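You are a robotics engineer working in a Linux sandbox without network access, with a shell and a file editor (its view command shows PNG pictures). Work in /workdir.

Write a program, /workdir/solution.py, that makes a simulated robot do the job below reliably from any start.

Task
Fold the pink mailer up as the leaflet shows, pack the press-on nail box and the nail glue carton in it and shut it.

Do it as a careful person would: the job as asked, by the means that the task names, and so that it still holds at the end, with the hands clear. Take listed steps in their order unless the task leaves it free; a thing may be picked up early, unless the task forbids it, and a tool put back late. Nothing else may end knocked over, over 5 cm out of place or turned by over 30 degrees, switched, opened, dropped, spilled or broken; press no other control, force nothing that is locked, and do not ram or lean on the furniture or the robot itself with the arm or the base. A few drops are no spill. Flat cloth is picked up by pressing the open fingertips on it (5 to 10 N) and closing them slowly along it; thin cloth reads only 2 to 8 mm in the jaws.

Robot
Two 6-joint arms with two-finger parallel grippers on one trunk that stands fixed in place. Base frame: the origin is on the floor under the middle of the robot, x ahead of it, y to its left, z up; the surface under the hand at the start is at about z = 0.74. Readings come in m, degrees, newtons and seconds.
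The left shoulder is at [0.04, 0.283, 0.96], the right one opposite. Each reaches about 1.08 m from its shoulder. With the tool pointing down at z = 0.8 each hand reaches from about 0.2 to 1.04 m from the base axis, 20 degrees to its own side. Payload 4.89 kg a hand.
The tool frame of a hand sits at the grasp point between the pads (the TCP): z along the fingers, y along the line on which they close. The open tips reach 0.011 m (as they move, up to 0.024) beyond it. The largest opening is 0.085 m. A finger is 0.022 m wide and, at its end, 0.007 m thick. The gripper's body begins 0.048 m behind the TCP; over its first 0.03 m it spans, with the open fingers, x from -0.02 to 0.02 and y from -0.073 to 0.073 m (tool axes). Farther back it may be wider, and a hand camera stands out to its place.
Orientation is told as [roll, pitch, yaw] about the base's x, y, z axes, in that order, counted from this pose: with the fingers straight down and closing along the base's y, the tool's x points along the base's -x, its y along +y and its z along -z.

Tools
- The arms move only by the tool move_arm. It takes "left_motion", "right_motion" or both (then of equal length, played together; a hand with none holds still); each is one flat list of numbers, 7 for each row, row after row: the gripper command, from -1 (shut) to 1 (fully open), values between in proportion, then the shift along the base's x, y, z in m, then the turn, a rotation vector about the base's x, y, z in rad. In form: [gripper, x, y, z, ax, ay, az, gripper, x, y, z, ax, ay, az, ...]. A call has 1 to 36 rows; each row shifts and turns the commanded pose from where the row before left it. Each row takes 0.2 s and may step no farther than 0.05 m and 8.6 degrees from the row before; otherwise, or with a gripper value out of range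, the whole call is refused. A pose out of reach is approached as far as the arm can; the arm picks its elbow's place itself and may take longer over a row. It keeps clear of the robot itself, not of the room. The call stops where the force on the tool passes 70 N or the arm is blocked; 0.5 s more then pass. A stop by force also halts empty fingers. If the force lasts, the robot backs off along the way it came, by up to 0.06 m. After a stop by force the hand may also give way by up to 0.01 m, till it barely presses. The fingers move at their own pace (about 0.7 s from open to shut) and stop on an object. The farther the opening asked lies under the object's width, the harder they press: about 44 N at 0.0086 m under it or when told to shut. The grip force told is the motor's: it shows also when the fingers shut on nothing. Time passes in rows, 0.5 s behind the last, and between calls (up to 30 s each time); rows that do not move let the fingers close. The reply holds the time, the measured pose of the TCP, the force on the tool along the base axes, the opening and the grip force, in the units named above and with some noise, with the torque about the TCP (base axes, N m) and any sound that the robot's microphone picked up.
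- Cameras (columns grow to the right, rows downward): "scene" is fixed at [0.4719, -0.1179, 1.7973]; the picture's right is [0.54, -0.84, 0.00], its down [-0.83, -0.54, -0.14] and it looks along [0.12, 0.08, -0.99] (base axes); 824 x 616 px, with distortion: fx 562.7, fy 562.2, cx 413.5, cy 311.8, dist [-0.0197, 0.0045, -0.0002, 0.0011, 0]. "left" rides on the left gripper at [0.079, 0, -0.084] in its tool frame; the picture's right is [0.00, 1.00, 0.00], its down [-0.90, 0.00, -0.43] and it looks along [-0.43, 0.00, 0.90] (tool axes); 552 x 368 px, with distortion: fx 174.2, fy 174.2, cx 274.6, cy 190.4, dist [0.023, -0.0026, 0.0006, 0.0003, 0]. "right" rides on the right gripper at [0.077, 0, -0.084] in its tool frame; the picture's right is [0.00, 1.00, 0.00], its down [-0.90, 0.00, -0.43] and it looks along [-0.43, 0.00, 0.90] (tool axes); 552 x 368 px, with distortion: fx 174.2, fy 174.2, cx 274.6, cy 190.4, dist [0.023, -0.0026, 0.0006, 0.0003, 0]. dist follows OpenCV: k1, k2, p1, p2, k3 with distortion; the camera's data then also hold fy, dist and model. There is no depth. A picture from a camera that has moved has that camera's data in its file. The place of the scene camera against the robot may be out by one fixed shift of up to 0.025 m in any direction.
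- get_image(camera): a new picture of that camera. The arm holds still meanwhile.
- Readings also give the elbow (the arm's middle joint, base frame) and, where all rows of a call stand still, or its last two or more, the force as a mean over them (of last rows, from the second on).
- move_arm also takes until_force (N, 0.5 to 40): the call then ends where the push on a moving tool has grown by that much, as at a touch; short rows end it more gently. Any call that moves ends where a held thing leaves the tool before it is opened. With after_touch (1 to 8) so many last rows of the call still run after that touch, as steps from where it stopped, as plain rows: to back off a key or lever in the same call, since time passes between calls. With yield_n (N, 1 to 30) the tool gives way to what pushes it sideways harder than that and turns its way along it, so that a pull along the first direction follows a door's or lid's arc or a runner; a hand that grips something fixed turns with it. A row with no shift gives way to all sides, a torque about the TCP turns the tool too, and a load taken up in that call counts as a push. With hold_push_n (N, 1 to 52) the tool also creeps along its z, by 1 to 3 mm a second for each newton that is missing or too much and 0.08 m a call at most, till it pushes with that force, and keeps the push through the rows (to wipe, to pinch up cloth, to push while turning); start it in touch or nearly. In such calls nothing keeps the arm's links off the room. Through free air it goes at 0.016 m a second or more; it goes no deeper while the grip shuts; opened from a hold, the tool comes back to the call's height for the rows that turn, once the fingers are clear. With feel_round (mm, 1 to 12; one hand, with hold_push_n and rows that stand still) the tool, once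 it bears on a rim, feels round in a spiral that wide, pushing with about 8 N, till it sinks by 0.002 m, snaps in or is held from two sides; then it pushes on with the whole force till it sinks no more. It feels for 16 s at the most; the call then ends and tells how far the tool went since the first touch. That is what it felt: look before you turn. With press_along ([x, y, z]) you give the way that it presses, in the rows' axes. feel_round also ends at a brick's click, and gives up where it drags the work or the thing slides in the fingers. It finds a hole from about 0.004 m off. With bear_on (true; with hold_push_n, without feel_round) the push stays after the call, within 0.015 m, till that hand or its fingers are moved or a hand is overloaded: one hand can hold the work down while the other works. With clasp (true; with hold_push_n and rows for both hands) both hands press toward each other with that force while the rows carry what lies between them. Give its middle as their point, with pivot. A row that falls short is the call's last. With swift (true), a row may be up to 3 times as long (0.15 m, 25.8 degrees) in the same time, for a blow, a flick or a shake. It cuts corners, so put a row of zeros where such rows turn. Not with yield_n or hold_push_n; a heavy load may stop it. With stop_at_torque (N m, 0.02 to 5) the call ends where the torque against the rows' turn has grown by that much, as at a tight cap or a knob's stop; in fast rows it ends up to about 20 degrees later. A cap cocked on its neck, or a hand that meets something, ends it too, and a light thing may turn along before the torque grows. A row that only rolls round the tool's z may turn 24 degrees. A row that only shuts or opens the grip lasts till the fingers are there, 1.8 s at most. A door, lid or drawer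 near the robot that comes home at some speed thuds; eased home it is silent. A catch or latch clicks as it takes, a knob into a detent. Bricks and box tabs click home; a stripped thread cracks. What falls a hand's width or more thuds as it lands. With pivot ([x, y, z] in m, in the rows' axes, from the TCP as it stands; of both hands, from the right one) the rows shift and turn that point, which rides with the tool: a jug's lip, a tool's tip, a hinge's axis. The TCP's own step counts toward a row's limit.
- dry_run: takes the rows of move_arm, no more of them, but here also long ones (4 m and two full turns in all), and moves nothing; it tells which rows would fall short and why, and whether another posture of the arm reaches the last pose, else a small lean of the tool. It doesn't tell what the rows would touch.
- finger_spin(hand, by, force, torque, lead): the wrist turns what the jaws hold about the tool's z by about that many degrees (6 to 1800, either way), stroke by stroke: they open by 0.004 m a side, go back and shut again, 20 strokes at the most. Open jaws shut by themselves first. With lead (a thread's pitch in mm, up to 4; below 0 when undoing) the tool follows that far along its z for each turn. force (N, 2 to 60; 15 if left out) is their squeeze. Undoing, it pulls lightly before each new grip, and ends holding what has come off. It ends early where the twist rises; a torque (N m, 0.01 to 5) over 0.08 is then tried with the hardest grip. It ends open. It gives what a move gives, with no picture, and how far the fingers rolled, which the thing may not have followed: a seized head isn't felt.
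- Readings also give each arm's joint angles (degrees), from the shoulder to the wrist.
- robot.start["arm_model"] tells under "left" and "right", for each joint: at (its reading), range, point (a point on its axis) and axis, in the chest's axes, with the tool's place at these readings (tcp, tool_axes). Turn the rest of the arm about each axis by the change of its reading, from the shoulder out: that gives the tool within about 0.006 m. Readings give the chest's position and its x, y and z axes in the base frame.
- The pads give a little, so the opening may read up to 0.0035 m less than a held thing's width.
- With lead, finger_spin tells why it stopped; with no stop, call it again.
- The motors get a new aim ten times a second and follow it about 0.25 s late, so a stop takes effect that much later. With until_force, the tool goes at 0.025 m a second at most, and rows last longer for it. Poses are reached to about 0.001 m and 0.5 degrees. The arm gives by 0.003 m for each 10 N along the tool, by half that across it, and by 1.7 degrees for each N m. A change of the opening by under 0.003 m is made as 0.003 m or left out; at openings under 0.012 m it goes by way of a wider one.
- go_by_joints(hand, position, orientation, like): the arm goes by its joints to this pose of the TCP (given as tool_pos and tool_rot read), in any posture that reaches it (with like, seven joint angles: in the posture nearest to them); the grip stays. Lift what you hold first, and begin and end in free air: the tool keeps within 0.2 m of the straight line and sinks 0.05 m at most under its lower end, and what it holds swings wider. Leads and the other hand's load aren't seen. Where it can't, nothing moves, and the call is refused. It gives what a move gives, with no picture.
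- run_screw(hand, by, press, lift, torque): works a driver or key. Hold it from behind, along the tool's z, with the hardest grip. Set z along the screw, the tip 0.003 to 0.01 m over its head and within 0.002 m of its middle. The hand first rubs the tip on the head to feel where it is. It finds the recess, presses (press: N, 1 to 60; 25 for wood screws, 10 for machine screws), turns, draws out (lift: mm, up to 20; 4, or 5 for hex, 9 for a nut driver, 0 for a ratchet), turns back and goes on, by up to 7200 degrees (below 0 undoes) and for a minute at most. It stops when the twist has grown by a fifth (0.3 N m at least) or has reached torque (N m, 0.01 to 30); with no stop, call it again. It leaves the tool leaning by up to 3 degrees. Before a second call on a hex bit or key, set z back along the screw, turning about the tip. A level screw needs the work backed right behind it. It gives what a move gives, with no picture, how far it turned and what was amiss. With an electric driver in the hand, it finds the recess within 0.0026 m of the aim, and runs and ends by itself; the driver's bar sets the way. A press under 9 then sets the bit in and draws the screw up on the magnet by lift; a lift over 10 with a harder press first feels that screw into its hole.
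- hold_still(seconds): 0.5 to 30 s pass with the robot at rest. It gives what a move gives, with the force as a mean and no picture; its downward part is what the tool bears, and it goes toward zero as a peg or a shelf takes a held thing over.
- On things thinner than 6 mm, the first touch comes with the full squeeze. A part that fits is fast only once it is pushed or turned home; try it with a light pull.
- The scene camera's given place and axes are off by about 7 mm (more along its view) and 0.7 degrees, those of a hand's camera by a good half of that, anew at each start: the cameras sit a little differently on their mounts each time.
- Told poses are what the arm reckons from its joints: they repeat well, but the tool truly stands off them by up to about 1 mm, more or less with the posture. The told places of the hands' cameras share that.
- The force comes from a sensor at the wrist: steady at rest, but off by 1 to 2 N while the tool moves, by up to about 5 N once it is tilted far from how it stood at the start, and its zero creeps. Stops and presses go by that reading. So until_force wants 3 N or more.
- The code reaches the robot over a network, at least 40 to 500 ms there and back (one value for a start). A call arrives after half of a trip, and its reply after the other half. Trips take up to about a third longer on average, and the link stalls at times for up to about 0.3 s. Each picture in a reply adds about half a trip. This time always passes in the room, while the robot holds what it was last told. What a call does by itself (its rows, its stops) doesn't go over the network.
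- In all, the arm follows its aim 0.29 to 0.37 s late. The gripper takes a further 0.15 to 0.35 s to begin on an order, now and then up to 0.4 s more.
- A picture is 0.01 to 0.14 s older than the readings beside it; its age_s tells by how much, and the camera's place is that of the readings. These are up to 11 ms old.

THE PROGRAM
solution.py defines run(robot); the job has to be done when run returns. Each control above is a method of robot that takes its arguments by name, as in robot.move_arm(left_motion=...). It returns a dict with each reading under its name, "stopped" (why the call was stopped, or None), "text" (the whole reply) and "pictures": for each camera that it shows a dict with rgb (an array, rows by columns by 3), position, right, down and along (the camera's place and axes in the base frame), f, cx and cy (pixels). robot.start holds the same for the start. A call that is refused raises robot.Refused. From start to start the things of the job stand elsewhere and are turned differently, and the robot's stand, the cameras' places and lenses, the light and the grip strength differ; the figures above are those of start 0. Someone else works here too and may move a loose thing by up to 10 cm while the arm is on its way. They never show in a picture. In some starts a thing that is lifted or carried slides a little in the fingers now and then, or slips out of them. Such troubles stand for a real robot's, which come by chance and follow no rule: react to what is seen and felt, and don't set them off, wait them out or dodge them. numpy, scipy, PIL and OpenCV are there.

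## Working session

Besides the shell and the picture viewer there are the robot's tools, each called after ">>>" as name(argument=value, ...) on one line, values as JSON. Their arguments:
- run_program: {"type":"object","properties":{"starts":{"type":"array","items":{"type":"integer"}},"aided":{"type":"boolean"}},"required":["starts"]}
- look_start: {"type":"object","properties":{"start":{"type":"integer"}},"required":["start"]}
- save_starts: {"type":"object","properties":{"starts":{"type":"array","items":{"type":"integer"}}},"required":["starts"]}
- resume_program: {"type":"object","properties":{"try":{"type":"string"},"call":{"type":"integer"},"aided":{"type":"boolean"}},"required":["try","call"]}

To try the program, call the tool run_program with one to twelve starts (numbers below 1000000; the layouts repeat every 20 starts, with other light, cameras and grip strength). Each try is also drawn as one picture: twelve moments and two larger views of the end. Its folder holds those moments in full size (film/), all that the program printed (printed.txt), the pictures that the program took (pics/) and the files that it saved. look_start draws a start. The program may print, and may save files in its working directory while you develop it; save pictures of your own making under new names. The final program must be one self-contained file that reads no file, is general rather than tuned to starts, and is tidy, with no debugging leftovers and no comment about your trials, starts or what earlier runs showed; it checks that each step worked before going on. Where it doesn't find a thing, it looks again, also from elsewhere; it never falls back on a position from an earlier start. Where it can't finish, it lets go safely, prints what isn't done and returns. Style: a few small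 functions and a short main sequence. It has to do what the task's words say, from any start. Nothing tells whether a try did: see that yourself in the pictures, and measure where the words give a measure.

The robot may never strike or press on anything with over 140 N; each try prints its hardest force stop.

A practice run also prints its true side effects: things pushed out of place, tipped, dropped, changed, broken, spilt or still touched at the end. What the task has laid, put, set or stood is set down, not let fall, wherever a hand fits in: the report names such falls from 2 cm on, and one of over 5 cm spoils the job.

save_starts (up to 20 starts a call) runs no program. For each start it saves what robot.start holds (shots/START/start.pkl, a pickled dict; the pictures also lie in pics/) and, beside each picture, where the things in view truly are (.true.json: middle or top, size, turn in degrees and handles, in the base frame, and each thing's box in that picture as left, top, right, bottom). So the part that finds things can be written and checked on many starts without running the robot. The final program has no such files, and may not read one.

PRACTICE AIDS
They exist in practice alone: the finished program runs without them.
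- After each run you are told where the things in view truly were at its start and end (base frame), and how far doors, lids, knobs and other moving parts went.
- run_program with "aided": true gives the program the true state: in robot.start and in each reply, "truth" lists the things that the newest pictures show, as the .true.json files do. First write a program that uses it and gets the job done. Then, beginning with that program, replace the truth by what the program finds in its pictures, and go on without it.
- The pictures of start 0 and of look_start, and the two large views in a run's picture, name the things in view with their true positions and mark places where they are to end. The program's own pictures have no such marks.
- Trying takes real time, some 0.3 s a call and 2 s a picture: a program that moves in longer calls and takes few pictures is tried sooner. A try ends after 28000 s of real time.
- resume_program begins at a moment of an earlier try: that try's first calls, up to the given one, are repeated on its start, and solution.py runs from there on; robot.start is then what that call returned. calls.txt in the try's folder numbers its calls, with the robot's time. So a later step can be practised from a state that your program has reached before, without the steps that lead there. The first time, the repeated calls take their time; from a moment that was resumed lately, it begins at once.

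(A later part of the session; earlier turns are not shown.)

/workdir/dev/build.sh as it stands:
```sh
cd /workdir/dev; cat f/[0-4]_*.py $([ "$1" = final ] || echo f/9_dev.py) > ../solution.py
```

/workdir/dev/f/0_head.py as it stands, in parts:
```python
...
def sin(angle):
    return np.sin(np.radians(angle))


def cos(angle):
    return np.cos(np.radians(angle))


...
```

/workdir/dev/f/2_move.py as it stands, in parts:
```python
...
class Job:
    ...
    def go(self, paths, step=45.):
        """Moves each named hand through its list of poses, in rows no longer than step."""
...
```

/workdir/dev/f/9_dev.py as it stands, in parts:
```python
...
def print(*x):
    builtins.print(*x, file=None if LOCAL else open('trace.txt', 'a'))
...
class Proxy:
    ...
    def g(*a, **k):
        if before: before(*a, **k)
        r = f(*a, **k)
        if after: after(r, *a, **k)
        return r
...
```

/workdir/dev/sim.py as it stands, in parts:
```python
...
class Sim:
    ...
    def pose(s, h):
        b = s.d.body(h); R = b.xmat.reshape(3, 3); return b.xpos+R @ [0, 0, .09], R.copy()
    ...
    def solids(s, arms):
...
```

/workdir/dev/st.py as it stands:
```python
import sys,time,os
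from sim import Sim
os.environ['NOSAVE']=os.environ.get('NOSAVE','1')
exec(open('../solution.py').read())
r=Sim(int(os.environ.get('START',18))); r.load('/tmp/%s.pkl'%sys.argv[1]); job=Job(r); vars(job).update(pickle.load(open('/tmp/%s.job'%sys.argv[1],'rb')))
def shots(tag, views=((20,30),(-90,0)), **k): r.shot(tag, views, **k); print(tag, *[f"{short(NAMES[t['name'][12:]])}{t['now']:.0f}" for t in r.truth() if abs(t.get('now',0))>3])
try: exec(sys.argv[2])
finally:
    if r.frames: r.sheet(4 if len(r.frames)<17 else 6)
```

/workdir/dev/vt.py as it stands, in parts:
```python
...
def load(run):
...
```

>>> run_program(starts=[2,10,1,12,13], aided=true)

```text
start 2: the program ran to its end; ended at 78 s after 45 calls; force stops 0; side effects: none; picture: runs/034_start2/film.png
truly, at the start (base frame, m): pink mailer middle [0.451, -0.05, 0.741], turned -92.0 degrees; press-on nail box middle [0.53, 0.334, 0.748], turned 118.0 degrees; pink mailer inside top [0.455, -0.05, 0.743], turned -92.0 degrees; nail glue carton middle [0.519, -0.338, 0.748], turned 156.0 degrees; pink mailer left lid wing middle [0.621, 0.048, 0.741], turned to 0.0 degrees (shut 90.0, open 0.0); pink mailer left back ear middle [0.537, 0.061, 0.741], turned to 0.0 degrees (shut 90.0, open 0.0); pink mailer left inner wall middle [0.458, 0.138, 0.741], turned to 0.0 degrees (shut 90.0, open 0.0); pink mailer left wall top middle [0.457, 0.106, 0.741], turned to 0.0 degrees (shut 90.0, open 0.0); pink mailer left outer wall middle [0.455, 0.073, 0.741], turned to -0.0 degrees (shut 90.0, open 0.0); pink mailer lid middle [0.617, -0.056, 0.741], turned to -0.0 degrees (shut 90.0, open 0.0); pink mailer tuck flap middle [0.695, -0.058, 0.741], turned to -0.0 degrees (shut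 90.0, open 0.0); leaflet middle [0.868, -0.035, 0.873], turned -97.0 degrees; pink mailer back wall middle [0.535, -0.053, 0.741], turned to -0.0 degrees (shut 90.0, open 0.0); pink mailer right lid wing middle [0.614, -0.159, 0.741], turned to 0.0 degrees (shut 90.0, open 0.0); pink mailer left front ear middle [0.373, 0.066, 0.741], turned to -0.0 degrees (shut 90.0, open 0.0); pink mailer right back ear middle [0.53, -0.166, 0.741], turned to 0.0 degrees (shut 90.0, open 0.0)
truly, at the end (base frame, m): pink mailer middle [0.455, -0.05, 0.742], turned -92.0 degrees; press-on nail box middle [0.53, 0.334, 0.748], turned 118.0 degrees; pink mailer inside top [0.459, -0.05, 0.743], turned -92.0 degrees; nail glue carton middle [0.519, -0.338, 0.748], turned 156.0 degrees; pink mailer front wall middle [0.383, -0.047, 0.764], turned to 50.6 degrees (shut 90.0, open 0.0); pink mailer back wall middle [0.539, -0.053, 0.742], turned to 0.0 degrees (shut 90.0, open 0.0); pink mailer left outer wall middle [0.46, 0.073, 0.742], turned to 0.1 degrees (shut 90.0, open 0.0); pink mailer left front ear middle [0.388, 0.066, 0.763], turned to 0.0 degrees (shut 90.0, open 0.0); pink mailer left back ear middle [0.542, 0.06, 0.742], turned to 0.0 degrees (shut 90.0, open 0.0); pink mailer left wall top middle [0.462, 0.106, 0.742], turned to 0.0 degrees (shut 90.0, open 0.0); pink mailer right outer wall middle [0.451, -0.173, 0.742], turned to 0.1 degrees (shut 90.0, open 0.0); pink mailer right front ear middle [0.379, -0.161, 0.763], turned to 0.1 degrees (shut 90.0, open 0.0); pink mailer right back ear middle [0.533, -0.167, 0.742], turned to 0.1 degrees (shut 90.0, open 0.0); pink mailer lid middle [0.621, -0.057, 0.742], turned to -0.0 degrees (shut 90.0, open 0.0); pink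 mailer left inner wall middle [0.463, 0.138, 0.742], turned to -0.0 degrees (shut 90.0, open 0.0); pink mailer right wall top middle [0.449, -0.206, 0.742], turned to 0.0 degrees (shut 90.0, open 0.0)
truly, parts that move: pink mailer left lid wing turns from 90 (shut) to 0 (open) degrees: 0 at the start, 0 to 0 on the way, 0 at the end; pink mailer left back ear turns from 90 (shut) to 0 (open) degrees: 0 at the start, 0 to 0 on the way, 0 at the end; pink mailer left inner wall turns from 90 (shut) to 0 (open) degrees: 0 at the start, 0 to 0 on the way, -0 at the end; pink mailer left wall top turns from 90 (shut) to 0 (open) degrees: 0 at the start, 0 to 0 on the way, 0 at the end; pink mailer left outer wall turns from 90 (shut) to 0 (open) degrees: -0 at the start, -0 to 0.1 on the way, 0.1 at the end; pink mailer lid turns from 90 (shut) to 0 (open) degrees: -0 at the start, -0 to -0 on the way, -0 at the end; pink mailer tuck flap turns from 90 (shut) to 0 (open) degrees: -0 at the start, -0 to -0 on the way, -0 at the end; pink mailer back wall turns from 90 (shut) to 0 (open) degrees: -0 at the start, -0 to -0 on the way, 0 at the end

start 10: the program ran to its end; ended at 81 s after 45 calls; force stops 0; side effects: none; picture: runs/034_start10/film.png
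truly, at the start (base frame, m): pink mailer middle [0.534, -0.061, 0.741], turned -112.0 degrees; press-on nail box middle [0.635, 0.271, 0.748], turned 26.0 degrees; pink mailer inside top [0.538, -0.063, 0.743], turned -112.0 degrees; nail glue carton middle [0.57, -0.374, 0.748], turned 16.0 degrees; pink mailer left inner wall middle [0.605, 0.113, 0.741], turned to 0.0 degrees (shut 90.0, open 0.0); pink mailer left front ear middle [0.501, 0.075, 0.741], turned to -0.0 degrees (shut 90.0, open 0.0); pink mailer left wall top middle [0.593, 0.083, 0.741], turned to 0.0 degrees (shut 90.0, open 0.0); pink mailer left outer wall middle [0.581, 0.053, 0.741], turned to -0.0 degrees (shut 90.0, open 0.0); pink mailer left back ear middle [0.653, 0.013, 0.741], turned to 0.0 degrees (shut 90.0, open 0.0); pink mailer front wall middle [0.457, -0.03, 0.741], turned to 0.0 degrees (shut 90.0, open 0.0); pink mailer right inner wall middle [0.463, -0.235, 0.741], turned to 0.0 degrees (shut 90.0, open 0.0); pink mailer right wall top middle [0.475, -0.205, 0.741], turned to 0.0 degrees (shut 90.0, open 0.0); pink mailer right back ear middle [0.567, -0.197, 0.741], turned to 0.0 degrees (shut 90.0, open 0.0); pink mailer back wall middle [0.611, -0.093, 0.741], turned to -0.0 degrees (shut 90.0, open 0.0); pink mailer left lid wing middle [0.727, -0.028, 0.741], turned to 0.0 degrees (shut 90.0, open 0.0); pink mailer right outer wall middle [0.487, -0.175, 0.741], turned to -0.0 degrees (shut 90.0, open 0.0)
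truly, at the end (base frame, m): pink mailer middle [0.538, -0.063, 0.742], turned -112.0 degrees; press-on nail box middle [0.635, 0.271, 0.748], turned 26.0 degrees; pink mailer inside top [0.542, -0.064, 0.743], turned -112.0 degrees; nail glue carton middle [0.57, -0.374, 0.748], turned 16.0 degrees; pink mailer front wall middle [0.471, -0.035, 0.764], turned to 50.7 degrees (shut 90.0, open 0.0); pink mailer back wall middle [0.616, -0.094, 0.741], turned to 0.0 degrees (shut 90.0, open 0.0); pink mailer left outer wall middle [0.585, 0.051, 0.742], turned to 0.1 degrees (shut 90.0, open 0.0); pink mailer left front ear middle [0.515, 0.07, 0.763], turned to 0.0 degrees (shut 90.0, open 0.0); pink mailer left back ear middle [0.657, 0.011, 0.742], turned to 0.0 degrees (shut 90.0, open 0.0); pink mailer left wall top middle [0.597, 0.082, 0.742], turned to -0.0 degrees (shut 90.0, open 0.0); pink mailer right outer wall middle [0.492, -0.176, 0.742], turned to 0.1 degrees (shut 90.0, open 0.0); pink mailer right front ear middle [0.429, -0.14, 0.763], turned to 0.1 degrees (shut 90.0, open 0.0); pink mailer right back ear middle [0.571, -0.199, 0.742], turned to 0.1 degrees (shut 90.0, open 0.0); pink mailer lid middle [0.691, -0.125, 0.742], turned to 0.0 degrees (shut 90.0, open 0.0); pink mailer left inner wall middle [0.61, 0.112, 0.742], turned to -0.0 degrees (shut 90.0, open 0.0); pink mailer right wall top middle [0.479, -0.207, 0.742], turned to 0.0 degrees (shut 90.0, open 0.0)
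truly, parts that move: pink mailer left inner wall turns from 90 (shut) to 0 (open) degrees: 0 at the start, 0 to 0 on the way, -0 at the end; pink mailer left front ear turns from 90 (shut) to 0 (open) degrees: -0 at the start, -0 to -0 on the way, 0 at the end; pink mailer left wall top turns from 90 (shut) to 0 (open) degrees: 0 at the start, 0 to 0 on the way, -0 at the end; pink mailer left outer wall turns from 90 (shut) to 0 (open) degrees: -0 at the start, -0 to 0.1 on the way, 0.1 at the end; pink mailer left back ear turns from 90 (shut) to 0 (open) degrees: 0 at the start, 0 to 0 on the way, 0 at the end; pink mailer front wall turns from 90 (shut) to 0 (open) degrees: 0 at the start, 0 to 101.8 on the way, 50.7 at the end; pink mailer right inner wall turns from 90 (shut) to 0 (open) degrees: 0 at the start, 0 to 0 on the way, 0 at the end; pink mailer right wall top turns from 90 (shut) to 0 (open) degrees: 0 at the start, 0 to 0 on the way, 0 at the end

start 1: the program ran to its end; ended at 82 s after 46 calls; force stops 0; side effects: none; picture: runs/034_start1/film.png
truly, at the start (base frame, m): pink mailer middle [0.506, -0.013, 0.741], turned -122.0 degrees; press-on nail box middle [0.533, 0.261, 0.748], turned -61.0 degrees; pink mailer inside top [0.509, -0.015, 0.743], turned -122.0 degrees; nail glue carton middle [0.573, -0.377, 0.748], turned 63.0 degrees; pink mailer right lid wing middle [0.593, -0.188, 0.741], turned to 0.0 degrees (shut 90.0, open 0.0); pink mailer tuck flap middle [0.713, -0.141, 0.741], turned to -0.0 degrees (shut 90.0, open 0.0); leaflet middle [0.917, -0.165, 0.873], turned -100.0 degrees; pink mailer left inner wall middle [0.604, 0.147, 0.741], turned to 0.0 degrees (shut 90.0, open 0.0); pink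 mailer left front ear middle [0.495, 0.127, 0.741], turned to -0.0 degrees (shut 90.0, open 0.0); pink mailer left wall top middle [0.587, 0.12, 0.741], turned to 0.0 degrees (shut 90.0, open 0.0); pink mailer lid middle [0.647, -0.1, 0.741], turned to -0.0 degrees (shut 90.0, open 0.0); pink mailer left outer wall middle [0.57, 0.092, 0.741], turned to -0.0 degrees (shut 90.0, open 0.0); pink mailer right back ear middle [0.516, -0.153, 0.741], turned to 0.0 degrees (shut 90.0, open 0.0); pink mailer left back ear middle [0.635, 0.041, 0.741], turned to 0.0 degrees (shut 90.0, open 0.0); pink mailer back wall middle [0.577, -0.057, 0.741], turned to -0.0 degrees (shut 90.0, open 0.0); pink mailer front wall middle [0.435, 0.031, 0.741], turned to 0.0 degrees (shut 90.0, open 0.0)
truly, at the end (base frame, m): pink mailer middle [0.509, -0.015, 0.742], turned -122.0 degrees; press-on nail box middle [0.533, 0.261, 0.748], turned -61.0 degrees; pink mailer inside top [0.513, -0.017, 0.743], turned -122.0 degrees; nail glue carton middle [0.573, -0.377, 0.748], turned 63.0 degrees; pink mailer front wall middle [0.448, 0.023, 0.764], turned to 51.0 degrees (shut 90.0, open 0.0); pink mailer back wall middle [0.581, -0.059, 0.742], turned to 0.0 degrees (shut 90.0, open 0.0); pink mailer left outer wall middle [0.574, 0.09, 0.742], turned to 0.1 degrees (shut 90.0, open 0.0); pink mailer left front ear middle [0.508, 0.12, 0.763], turned to 0.0 degrees (shut 90.0, open 0.0); pink mailer left back ear middle [0.639, 0.039, 0.742], turned to 0.0 degrees (shut 90.0, open 0.0); pink mailer left wall top middle [0.591, 0.118, 0.742], turned to 0.0 degrees (shut 90.0, open 0.0); pink mailer right outer wall middle [0.445, -0.119, 0.742], turned to 0.0 degrees (shut 90.0, open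 0.0); pink mailer right front ear middle [0.389, -0.074, 0.763], turned to 0.0 degrees (shut 90.0, open 0.0); pink mailer right back ear middle [0.519, -0.154, 0.742], turned to 0.1 degrees (shut 90.0, open 0.0); pink mailer lid middle [0.65, -0.102, 0.742], turned to -0.0 degrees (shut 90.0, open 0.0); pink mailer left inner wall middle [0.608, 0.145, 0.742], turned to -0.0 degrees (shut 90.0, open 0.0); pink mailer right wall top middle [0.427, -0.147, 0.742], turned to 0.0 degrees (shut 90.0, open 0.0)
truly, parts that move: pink mailer right lid wing turns from 90 (shut) to 0 (open) degrees: 0 at the start, 0 to 0 on the way, 0 at the end; pink mailer tuck flap turns from 90 (shut) to 0 (open) degrees: -0 at the start, -0 to -0 on the way, -0 at the end; pink mailer left inner wall turns from 90 (shut) to 0 (open) degrees: 0 at the start, 0 to 0 on the way, -0 at the end; pink mailer left front ear turns from 90 (shut) to 0 (open) degrees: -0 at the start, -0 to -0 on the way, 0 at the end; pink mailer left wall top turns from 90 (shut) to 0 (open) degrees: 0 at the start, 0 to 0 on the way, 0 at the end; pink mailer lid turns from 90 (shut) to 0 (open) degrees: -0 at the start, -0 to -0 on the way, -0 at the end; pink mailer left outer wall turns from 90 (shut) to 0 (open) degrees: -0 at the start, -0 to 0.1 on the way, 0.1 at the end; pink mailer right back ear turns from 90 (shut) to 0 (open) degrees: 0 at the start, 0 to 0.1 on the way, 0.1 at the end

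start 12: the program ran to its end; ended at 79 s after 45 calls; force stops 0; side effects: none; picture: runs/034_start12/film.png
truly, at the start (base frame, m): pink mailer middle [0.54, 0.089, 0.741], turned -75.0 degrees; press-on nail box middle [0.607, 0.443, 0.748], turned 168.0 degrees; pink mailer inside top [0.544, 0.09, 0.743], turned -75.0 degrees; nail glue carton middle [0.607, -0.286, 0.748], turned -69.0 degrees; pink mailer left back ear middle [0.589, 0.22, 0.741], turned to 0.0 degrees (shut 90.0, open 0.0); pink mailer left inner wall middle [0.49, 0.27, 0.741], turned to 0.0 degrees (shut 90.0, open 0.0); pink mailer left wall top middle [0.498, 0.239, 0.741], turned to 0.0 degrees (shut 90.0, open 0.0); pink mailer left outer wall middle [0.507, 0.207, 0.741], turned to -0.0 degrees (shut 90.0, open 0.0); pink mailer left lid wing middle [0.672, 0.233, 0.741], turned to 0.0 degrees (shut 90.0, open 0.0); pink mailer left front ear middle [0.43, 0.177, 0.741], turned to -0.0 degrees (shut 90.0, open 0.0); pink mailer right inner wall middle [0.59, -0.093, 0.741], turned to 0.0 degrees (shut 90.0, open 0.0); pink mailer back wall middle [0.62, 0.111, 0.741], turned to -0.0 degrees (shut 90.0, open 0.0); pink mailer lid middle [0.699, 0.133, 0.741], turned to -0.0 degrees (shut 90.0, open 0.0); pink mailer right wall top middle [0.581, -0.062, 0.741], turned to 0.0 degrees (shut 90.0, open 0.0); pink mailer right outer wall middle [0.572, -0.03, 0.741], turned to -0.0 degrees (shut 90.0, open 0.0); pink mailer front wall middle [0.46, 0.067, 0.741], turned to 0.0 degrees (shut 90.0, open 0.0)
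truly, at the end (base frame, m): pink mailer middle [0.544, 0.089, 0.742], turned -74.0 degrees; press-on nail box middle [0.607, 0.443, 0.748], turned 168.0 degrees; pink mailer inside top [0.548, 0.091, 0.743], turned -74.0 degrees; nail glue carton middle [0.607, -0.286, 0.748], turned -69.0 degrees; pink mailer front wall middle [0.474, 0.07, 0.764], turned to 50.7 degrees (shut 90.0, open 0.0); pink mailer back wall middle [0.625, 0.112, 0.742], turned to 0.0 degrees (shut 90.0, open 0.0); pink mailer right outer wall middle [0.578, -0.029, 0.742], turned to 0.1 degrees (shut 90.0, open 0.0); pink mailer right front ear middle [0.506, -0.039, 0.763], turned to 0.0 degrees (shut 90.0, open 0.0); pink mailer right back ear middle [0.654, 0.002, 0.742], turned to 0.0 degrees (shut 90.0, open 0.0); pink mailer right wall top middle [0.586, -0.061, 0.742], turned to -0.0 degrees (shut 90.0, open 0.0); pink mailer left outer wall middle [0.511, 0.208, 0.742], turned to 0.3 degrees (shut 90.0, open 0.0); pink mailer left front ear middle [0.444, 0.179, 0.763], turned to 0.0 degrees (shut 90.0, open 0.0); pink mailer left back ear middle [0.592, 0.221, 0.742], turned to 0.0 degrees (shut 90.0, open 0.0); pink mailer lid middle [0.703, 0.134, 0.742], turned to -0.0 degrees (shut 90.0, open 0.0); pink mailer right inner wall middle [0.595, -0.092, 0.742], turned to -0.0 degrees (shut 90.0, open 0.0); pink mailer left wall top middle [0.502, 0.239, 0.742], turned to -0.0 degrees (shut 90.0, open 0.0)
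truly, parts that move: pink mailer left back ear turns from 90 (shut) to 0 (open) degrees: 0 at the start, 0 to 0 on the way, 0 at the end; pink mailer left inner wall turns from 90 (shut) to 0 (open) degrees: 0 at the start, 0 to 0 on the way, 0 at the end; pink mailer left wall top turns from 90 (shut) to 0 (open) degrees: 0 at the start, 0 to 0 on the way, -0 at the end; pink mailer left outer wall turns from 90 (shut) to 0 (open) degrees: -0 at the start, -0 to 0.3 on the way, 0.3 at the end; pink mailer left lid wing turns from 90 (shut) to 0 (open) degrees: 0 at the start, 0 to 0 on the way, 0 at the end; pink mailer left front ear turns from 90 (shut) to 0 (open) degrees: -0 at the start, -0 to -0 on the way, 0 at the end; pink mailer right inner wall turns from 90 (shut) to 0 (open) degrees: 0 at the start, 0 to 0 on the way, -0 at the end; pink mailer back wall turns from 90 (shut) to 0 (open) degrees: -0 at the start, -0 to -0 on the way, 0 at the end

start 13: the program ran to its end; ended at 78 s after 46 calls; force stops 0; side effects: none; picture: runs/034_start13/film.png
truly, at the start (base frame, m): pink mailer middle [0.558, -0.01, 0.741], turned -73.0 degrees; press-on nail box middle [0.574, 0.34, 0.748], turned -151.0 degrees; pink mailer inside top [0.562, -0.009, 0.743], turned -73.0 degrees; nail glue carton middle [0.637, -0.345, 0.748], turned 73.0 degrees; pink mailer right inner wall middle [0.614, -0.19, 0.741], turned to 0.0 degrees (shut 90.0, open 0.0); pink mailer left lid wing middle [0.687, 0.138, 0.741], turned to 0.0 degrees (shut 90.0, open 0.0); pink mailer right wall top middle [0.604, -0.159, 0.741], turned to 0.0 degrees (shut 90.0, open 0.0); pink mailer right outer wall middle [0.595, -0.128, 0.741], turned to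 -0.0 degrees (shut 90.0, open 0.0); pink mailer right back ear middle [0.67, -0.094, 0.741], turned to 0.0 degrees (shut 90.0, open 0.0); pink mailer left back ear middle [0.604, 0.123, 0.741], turned to 0.0 degrees (shut 90.0, open 0.0); pink mailer right lid wing middle [0.748, -0.06, 0.741], turned to 0.0 degrees (shut 90.0, open 0.0); pink mailer right front ear middle [0.513, -0.143, 0.741], turned to -0.0 degrees (shut 90.0, open 0.0); pink mailer left inner wall middle [0.503, 0.17, 0.741], turned to 0.0 degrees (shut 90.0, open 0.0); pink mailer left wall top middle [0.513, 0.139, 0.741], turned to 0.0 degrees (shut 90.0, open 0.0); pink mailer left outer wall middle [0.522, 0.108, 0.741], turned to -0.0 degrees (shut 90.0, open 0.0); pink mailer lid middle [0.717, 0.039, 0.741], turned to -0.0 degrees (shut 90.0, open 0.0)
truly, at the end (base frame, m): pink mailer middle [0.563, -0.009, 0.742], turned -73.0 degrees; press-on nail box middle [0.574, 0.34, 0.748], turned -151.0 degrees; pink mailer inside top [0.567, -0.008, 0.743], turned -73.0 degrees; nail glue carton middle [0.637, -0.345, 0.748], turned 73.0 degrees; pink mailer front wall middle [0.494, -0.031, 0.764], turned to 50.0 degrees (shut 90.0, open 0.0); pink mailer back wall middle [0.643, 0.016, 0.742], turned to 0.0 degrees (shut 90.0, open 0.0); pink mailer right outer wall middle [0.6, -0.126, 0.742], turned to 0.1 degrees (shut 90.0, open 0.0); pink mailer right front ear middle [0.528, -0.139, 0.763], turned to 0.0 degrees (shut 90.0, open 0.0); pink mailer right back ear middle [0.675, -0.093, 0.742], turned to 0.0 degrees (shut 90.0, open 0.0); pink mailer right wall top middle [0.61, -0.158, 0.742], turned to -0.0 degrees (shut 90.0, open 0.0); pink mailer left outer wall middle [0.526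, 0.108, 0.742], turned to 0.1 degrees (shut 90.0, open 0.0); pink mailer left front ear middle [0.46, 0.078, 0.763], turned to 0.0 degrees (shut 90.0, open 0.0); pink mailer left back ear middle [0.607, 0.124, 0.742], turned to 0.0 degrees (shut 90.0, open 0.0); pink mailer lid middle [0.721, 0.04, 0.742], turned to -0.0 degrees (shut 90.0, open 0.0); pink mailer right inner wall middle [0.619, -0.189, 0.742], turned to -0.0 degrees (shut 90.0, open 0.0); pink mailer left wall top middle [0.517, 0.14, 0.742], turned to 0.0 degrees (shut 90.0, open 0.0)
truly, parts that move: pink mailer right inner wall turns from 90 (shut) to 0 (open) degrees: 0 at the start, 0 to 0 on the way, -0 at the end; pink mailer left lid wing turns from 90 (shut) to 0 (open) degrees: 0 at the start, 0 to 0 on the way, 0 at the end; pink mailer right wall top turns from 90 (shut) to 0 (open) degrees: 0 at the start, 0 to 0 on the way, -0 at the end; pink mailer right outer wall turns from 90 (shut) to 0 (open) degrees: -0 at the start, -0 to 0.1 on the way, 0.1 at the end; pink mailer right back ear turns from 90 (shut) to 0 (open) degrees: 0 at the start, 0 to 0 on the way, 0 at the end; pink mailer left back ear turns from 90 (shut) to 0 (open) degrees: 0 at the start, 0 to 0 on the way, 0 at the end; pink mailer right lid wing turns from 90 (shut) to 0 (open) degrees: 0 at the start, 0 to 0 on the way, 0 at the end; pink mailer right front ear turns from 90 (shut) to 0 (open) degrees: -0 at the start, -0 to -0 on the way, 0 at the end
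```

```bash
cd /workdir; for s in 2 10 1 12 13; do echo == $s; grep -vE '^[0-9]+ |mounts|good' runs/034_start$s/trace.txt | sed 's/(\[.*)//' | tr '\n' ';'; echo; done
```

```text
== 2
survey c9 p6 t10 452,-51,-2 q0.96 [+0.6 -0.9 -0.1]; edge 8.3 14N;PEEK hold  F8;PEEK hold  F8;PEEK hold  F8;dwell 2.5:10 5.2:10 7.6:10 10.1:10 12.7:10 15.2:10 17.6:9 20.1:9; edge 10.0 18N; prise True level -0.7;PEEK prised  F9; edge 10.0 17N; STOP 43 run:1065 stopped in row 3 (right hand): the held thing left the tool; the commanded pose is now the;PEEK end  F51;
== 10
survey c9 p6 t10 535,-61,-22 q0.97 [+0.6 -0.3 -0.0]; edge 7.3 17N;PEEK hold  F7;PEEK hold  F7;PEEK hold  F7;dwell 2.4:10 5.3:10 7.7:10 10.2:10 13.1:10 15.5:10 18.0:10 20.5:10; edge 8.0 16N; prise True level -0.1;PEEK prised  F9; edge 9.0 17N; STOP 43 run:1065 stopped in row 3 (right hand): the held thing left the tool; the commanded pose is now the;PEEK end  F51;
== 1
survey c9 p6 t11 506,-15,-32 q0.97 [-0.3 -2.4 +0.2]; edge 7.0 16N;PEEK hold  F8;PEEK hold  F8;PEEK hold  F8;dwell 2.4:13 5.2:13 7.7:13 10.1:13 12.9:12 15.4:12 17.8:12 20.3:12; edge 7.7 15N; prise True level 0.3;PEEK prised  F9; edge 8.0 17N; STOP 44 run:1065 stopped in row 3 (right hand): the held thing left the tool; the commanded pose is now the;PEEK end  F51;
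== 12
survey c9 p6 t10 540,90,16 q0.97 [-0.1 +0.6 +0.5]; edge 7.0 13N;PEEK hold  F7;PEEK hold  F7;PEEK hold  F7;dwell 2.5:10 5.2:10 7.7:10 10.1:10 12.9:9 15.3:9 17.8:9 20.3:9; edge 9.5 19N; prise True level -1.0;PEEK prised  F9; edge 10.0 16N; STOP 43 run:1065 stopped in row 3 (left hand): the held thing left the tool; the commanded pose is now the ;PEEK end  F51;
== 13
survey c9 p6 t10 558,-10,17 q0.96 [+0.3 -0.1 +0.3]; edge 9.1 16N;PEEK hold  F8;PEEK hold  F8;PEEK hold  F8;dwell 2.5:12 5.1:12 7.4:12 9.7:12 12.2:12 14.6:12 16.9:12 19.3:12; edge 10.0 16N; prise True level 0.1;PEEK prised  F9; edge 10.0 16N; STOP 44 run:1065 stopped in row 3 (left hand): the held thing left the tool; the commanded pose is now the ;PEEK end  F50;
```

```bash
cd /workdir; python3 - <<'E'
import pickle,glob,numpy as np
for s in (1,2,3,4,6,8,10,11,12,13,14,15):
    last={}; out=[]; prev=None
    for f in sorted(glob.glob(f'runs/032_start{s}/log*.pkl')):
        r=pickle.load(open(f,'rb'))
        for t in r['truth'] or []:
            if t['name'] in('press-on nail box','nail glue carton','leaflet'):
                p=np.array(t['centre'])*1000; n=t['name'][:6]
                if n in last and np.linalg.norm(p-last[n][0])>5 and p[2]<752:
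                    w=(p[1]-r['state']['y'])
                    out.append(f"{n} {last[n][1]}->{f[-30:].split('log')[1][:-4]} d={np.round(p-last[n][0])[:2].astype(int).tolist()} w={w:.0f} dyaw={t['yaw']-last[n][2]:.0f}")
                last[n]=(p,f.split('log')[1][:3],t['yaw'])
    print(s,*out,sep='\n   ')
E
```

```text
1
   nail g 031->032_pack-1_right d=[2, -3] w=-53 dyaw=0
2
   nail g 033->034_pack-1_right d=[0, -1] w=-51 dyaw=0
   press- 037->038_pack1_left d=[35, 45] w=381 dyaw=-1
   press- 038->039_pack1_left d=[8, 8] w=389 dyaw=-1
   press- 048->049_shut_left d=[0, 1] w=19 dyaw=0
3
   nail g 033->034_pack-1_right d=[0, -1] w=-50 dyaw=0
   press- 039->040_pack1_left d=[2, 0] w=21 dyaw=2
4
6
   nail g 029->030_pack-1_right d=[0, -1] w=-51 dyaw=-1
   press- 035->036_pack1_left d=[1, 2] w=22 dyaw=-1
8
   nail g 031->032_pack-1_right d=[1, -1] w=-50 dyaw=0
   press- 037->038_pack1_left d=[1, -1] w=20 dyaw=0
10
   nail g 033->034_pack-1_right d=[0, 0] w=-50 dyaw=1
   press- 037->038_pack1_left d=[-41, -41] w=266 dyaw=0
   press- 038->039_pack1_left d=[-21, -20] w=246 dyaw=1
   press- 041->042_pack1_left d=[3, 1] w=21 dyaw=0
11
   nail g 022->023_roll_side1_left d=[0, -17] w=-337 dyaw=-1
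   press- 026->027_roll_side1_right d=[1, -13] w=289 dyaw=1
   press- 037->038_roll_side1_right d=[0, -40] w=247 dyaw=0
12
   nail g 031->032_pack-1_right d=[1, 0] w=-52 dyaw=0
   press- 035->036_pack1_left d=[-37, 47] w=410 dyaw=-2
   press- 036->037_pack1_left d=[-7, 9] w=419 dyaw=0
   press- 038->039_pack1_left d=[2, -4] w=19 dyaw=-1
13
   nail g 033->034_pack-1_right d=[0, -1] w=-53 dyaw=0
   press- 039->040_pack1_left d=[2, 0] w=20 dyaw=0
   press- 047->048_shut_left d=[-37, 8] w=29 dyaw=5
   nail g 047->048_shut_left d=[-11, 7] w=-44 dyaw=11
   press- 049->050_centre_left d=[43, 15] w=39 dyaw=7
   nail g 049->050_centre_left d=[47, 16] w=-33 dyaw=6
   press- 051->052_centre_left d=[43, 18] w=41 dyaw=3
   nail g 051->052_centre_left d=[44, 19] w=-30 dyaw=2
   press- 053->054_centre_left d=[27, 15] w=37 dyaw=0
   nail g 053->054_centre_left d=[24, 15] w=-34 dyaw=1
   press- 055->056_shut_left d=[18, 35] w=55 dyaw=-13
   nail g 055->056_shut_left d=[2, 26] w=-25 dyaw=-14
   press- 056->057_shut_left d=[-15, 39] w=65 dyaw=24
   nail g 056->057_shut_left d=[-13, 35] w=-19 dyaw=23
   press- 064->065_shut_left d=[-16, 25] w=83 dyaw=6
   nail g 064->065_shut_left d=[-4, 9] w=11 dyaw=6
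   press- 065->066_shut_left d=[-6, -2] w=16 dyaw=0
   nail g 065->066_shut_left d=[-6, -1] w=-55 dyaw=0
   press- 068->069_shut_left d=[10, -29] w=-2 dyaw=3
   nail g 068->069_shut_left d=[15, -41] w=-73 dyaw=3
14
   nail g 033->034_pack-1_right d=[0, -1] w=-51 dyaw=0
   press- 038->039_pack1_left d=[-13, -11] w=273 dyaw=-11
15
   nail g 031->032_pack-1_right d=[0, -2] w=-53 dyaw=-1
   press- 037->038_pack1_left d=[3, -1] w=22 dyaw=-4
```

```bash
cd /workdir; python3 - <<'E'
import json,glob,numpy as np
for s in range(20):
    T={}
    for c in ('scene','left','right'):
        for t in json.load(open(f'shots/{s}/pics/000_{c}.true.json'))['things']: T[t['name']]=t
    if not all(k in T for k in ('pink mailer','press-on nail box','nail glue carton')): print(s,'missing'); continue
    m=np.array(T['pink mailer']['centre'])*1000; g=[np.array(T[k]['centre'])*1000 for k in ('press-on nail box','nail glue carton')]
    home=np.array([np.clip(490,m[0]-65,m[0]+70),(g[0][1]+g[1][1])/2]); o=f'{s:2d} m{m[:2].round()} home{home.round()}'
    for k,p,sd in zip(('press-on nail box','nail glue carton'),g,(1,-1)):
        a=np.radians(T[k]['yaw']); L,W=np.array(T[k]['size'][:2])*500
        P=np.array([p[:2]-home+i*L*np.array([np.cos(a),np.sin(a)])+j*W*np.array([-np.sin(a),np.cos(a)]) for i in np.linspace(-1,1,21) for j in np.linspace(-1,1,21)])*[1,sd]
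        near=lambda lo,hi: (lambda Q: f'{Q[:,1].min():.0f}' if len(Q) else '  -')(P[(P[:,0]>lo)&(P[:,0]<hi)])
        o+=f' | u{P[:,0].min():4.0f}..{P[:,0].max():4.0f} w{P[:,1].min():.0f} @-4:{near(-24,16)} @-30:{near(-50,-10)}'
    print(o)
E
```

```text
 0 m[596. -43.] home[531. -50.] | u 101.. 189 w305 @-4:  - @-30:  - | u 110.. 180 w315 @-4:  - @-30:  -
 1 m[506. -13.] home[490. -58.] | u  -5..  91 w262 @-4:315 @-30:  - | u  46.. 120 w272 @-4:  - @-30:  -
 2 m[451. -50.] home[490.  -2.] | u  -7..  87 w279 @-4:328 @-30:  - | u -18..  76 w300 @-4:300 @-30:321
 3 m[555. -53.] home[490. -35.] | u  87.. 197 w267 @-4:  - @-30:  - | u  71.. 161 w295 @-4:  - @-30:  -
 4 m[ 514. -122.] home[490. -58.] | u  52.. 136 w263 @-4:  - @-30:  - | u  29.. 103 w273 @-4:  - @-30:  -
 5 m[499.  55.] home[490.  22.] | u  -2.. 112 w289 @-4:329 @-30:  - | u  46.. 132 w293 @-4:  - @-30:  -
 6 m[426. -22.] home[490.  -0.] | u -26..  34 w293 @-4:294 @-30:295 | u -65.. -13 w299 @-4:304 @-30:300
 7 m[392. -58.] home[462. -21.] | u -32..  44 w266 @-4:267 @-30:273 | u -28..  24 w276 @-4:276 @-30:276
 8 m[513.  84.] home[490.  44.] | u  41.. 155 w307 @-4:  - @-30:  - | u   1..  91 w329 @-4:329 @-30:  -
 9 m[503. -50.] home[490. -50.] | u  57.. 155 w228 @-4:  - @-30:  - | u  52.. 118 w238 @-4:  - @-30:  -
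10 m[534. -61.] home[490. -52.] | u  88.. 202 w276 @-4:  - @-30:  - | u  34.. 126 w292 @-4:  - @-30:  -
11 m[421.  66.] home[490.  74.] | u -54..  50 w255 @-4:255 @-30:279 | u -38..   4 w268 @-4:269 @-30:268
12 m[540.  89.] home[490.  78.] | u  62.. 172 w328 @-4:  - @-30:  - | u  83.. 151 w318 @-4:  - @-30:  -
13 m[558. -10.] home[493.  -2.] | u  24.. 138 w295 @-4:  - @-30:  - | u 112.. 176 w296 @-4:  - @-30:  -
14 m[563.  69.] home[498.  69.] | u  86.. 198 w248 @-4:  - @-30:  - | u  85.. 179 w256 @-4:  - @-30:  -
15 m[538. -10.] home[490.   4.] | u 103.. 207 w248 @-4:  - @-30:  - | u  13..  87 w258 @-4:330 @-30:  -
16 m[445.  19.] home[490.  74.] | u -39..  73 w253 @-4:270 @-30:279 | u   3..  59 w251 @-4:272 @-30:  -
17 m[610.  26.] home[545.  60.] | u  57.. 139 w268 @-4:  - @-30:  - | u 102.. 144 w281 @-4:  - @-30:  -
18 m[454. -39.] home[490. -66.] | u  -9..  67 w293 @-4:299 @-30:  - | u -12..  50 w301 @-4:301 @-30:379
19 m[ 512. -145.] home[490. -36.] | u  23..  83 w278 @-4:  - @-30:  - | u  59.. 117 w284 @-4:  - @-30:  -
```

```bash
cd /workdir/dev; sh build.sh; cat > /tmp/g.py <<'E'
job.go({1:[pose(0,200,200)]*6})
p,R=r.pose('left'); V=np.vstack([v for g,(v,c) in enumerate(r.solids(False),1) if r.m.geom(g).name.startswith('left_')])
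L=(V-p)@R*1000
for out,spin,z in ((50,0,10),(45,0,10),(40,0,10),(35,0,9),(50,90,12),(50,45,13)):
    P=pose(0,0,z,out=out,spin=spin); Q=P[0]+L@P[1].T
    print(out,spin,[ (lambda q: round(q[:,2].min()) if len(q) else None)(Q[(Q[:,1]>=a)&(Q[:,1]<a+15)]) for a in range(-15,135,15)], 'upper', [ (lambda q: round(q[:,1].min()) if len(q) else None)(Q[(Q[:,2]>=a)&(Q[:,2]<a+10)]) for a in range(10,100,10)])
E
python3 st.py raise_front "$(cat /tmp/g.py)"; grep -n -B1 -A1 'STOP.*get_under' ../runs/032_start11/trace.txt | cut -c1-200; grep -h 'get_under_side' ../runs/032_start{6,11,2}/trace.txt | cut -c1-100 | head -24
```

```text
50 0 [11, 5, 34, 22, 17, 44, 41, 21, 18, None] upper [-3, -3, 24, 18, 27, 16, 56, 45, 56]
45 0 [11, 6, 36, 25, 22, 50, 48, 29, 28, 183] upper [-4, -4, 26, 15, 72, 12, 40, 50, 38]
40 0 [11, 7, 34, 28, 26, 66, 55, 37, 40, 185] upper [-4, -5, 24, 12, 59, 7, 34, 43, 31]
35 0 [10, 6, 29, 32, 29, 60, 70, 44, 194, 183] upper [-4, -6, 22, 9, 55, 2, 28, 36, 23]
50 90 [20, 3, 42, 23, 33, 46, 47, 48, None, None] upper [10, -7, 33, 17, 19, 75, 45, 48, 62]
50 45 [16, 4, 33, 20, 19, 28, 37, 28, 64, None] upper [-6, -8, 25, 14, 17, 15, 40, 51, 34]
233-247 get_under_side:641 t557.3 | F[-2,0,2] o0.0 g0 | F[-1,0,0] o2.8 g19 stops so far: 1, the hardest at 70 N stopped in row 4 (left hand): the force on the tool passed its limit at 70 N (the readin
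234: STOP 247 get_under_side:641 stopped in row 4 (left hand): the force on the tool passed its limit at 70 N (the readings
235-roll_side: stopped in row 4 (left hand): the force on the tool passed its limit at 70 N (the readings are from after the stop); the commanded pose is now the measured one
--
242-255 get_under_side:641 t573.5 | F[0,1,0] o0.0 g19 | F[-1,0,0] o2.8 g19 stops so far: 2, the hardest at 70 N stopped in row 4 (left hand): the force on the tool passed its limit at 70 N (the readin
243: STOP 255 get_under_side:641 stopped in row 4 (left hand): the force on the tool passed its limit at 70 N (the readings
244-roll_side: stopped in row 4 (left hand): the force on the tool passed its limit at 70 N (the readings are from after the stop); the commanded pose is now the measured one
109 get_under_side:639 t210.4 | F[0,0,3] o0.0 g16 | F[1,0,-1] o3.0 g15
110 get_under_side:641 t212.3 | F[1,3,2] o0.0 g16 | F[-1,3,-1] o3.0 g16
111 get_under_side:642 t213.6 | F[-1,1,1] o0.0 g16 | F[1,0,1] o3.0 g15
141 get_under_side:639 t286.4 | F[0,0,0] o3.0 g16 | F[1,0,-3] o0.0 g16
142 get_under_side:641 t288.3 | F[0,0,0] o3.0 g16 | F[0,0,-2] o0.0 g16
143 get_under_side:642 t289.6 | F[-1,1,1] o3.0 g15 | F[0,0,-3] o0.0 g16
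108 get_under_side:639 t213.9 | F[-1,-1,0] o0.0 g20 | F[0,0,-1] o2.8 g19
109 get_under_side:641 t215.8 | F[-1,0,-1] o0.0 g20 | F[0,0,-1] o2.8 g20
110 get_under_side:642 t217.2 | F[-1,0,-1] o0.0 g20 | F[0,1,0] o2.8 g18
168 get_under_side:639 t358.8 | F[0,-1,0] o0.0 g20 | F[-1,0,0] o2.8 g19
169 get_under_side:641 t360.7 | F[-1,0,2] o0.0 g20 | F[0,0,0] o2.8 g20
170 get_under_side:642 t362.0 | F[-1,1,0] o0.0 g19 | F[0,1,0] o2.8 g19
224 get_under_side:639 t496.1 | F[0,0,0] o0.0 g18 | F[0,0,0] o2.8 g19
225 get_under_side:641 t498.0 | F[0,11,35] o0.0 g19 | F[-1,0,0] o2.8 g19
226 get_under_side:642 t499.4 | F[2,7,34] o0.0 g18 | F[-1,0,1] o2.8 g18
246 get_under_side:639 t555.9 | F[0,0,0] o0.0 g17 | F[0,0,0] o2.8 g19
247 get_under_side:641 t557.3 | F[-2,0,2] o0.0 g0 | F[-1,0,0] o2.8 g19 stops so far: 1, the hardest 
 STOP 247 get_under_side:641 stopped in row 4 (left hand): the force on the tool passed its limit at
254 get_under_side:639 t572.1 | F[0,-1,0] o0.0 g19 | F[-1,0,-1] o2.8 g20 stops so far: 1, the hardes
255 get_under_side:641 t573.5 | F[0,1,0] o0.0 g19 | F[-1,0,0] o2.8 g19 stops so far: 2, the hardest 
 STOP 255 get_under_side:641 stopped in row 4 (left hand): the force on the tool passed its limit at
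207 get_under_side:639 t379.8 | F[0,-1,1] o0.0 g29 | F[0,-1,1] o2.8 g31
208 get_under_side:641 t381.8 | F[1,2,0] o0.0 g29 | F[-1,1,1] o2.8 g31
209 get_under_side:642 t383.6 | F[1,0,0] o0.0 g29 | F[0,0,2] o2.8 g31
```

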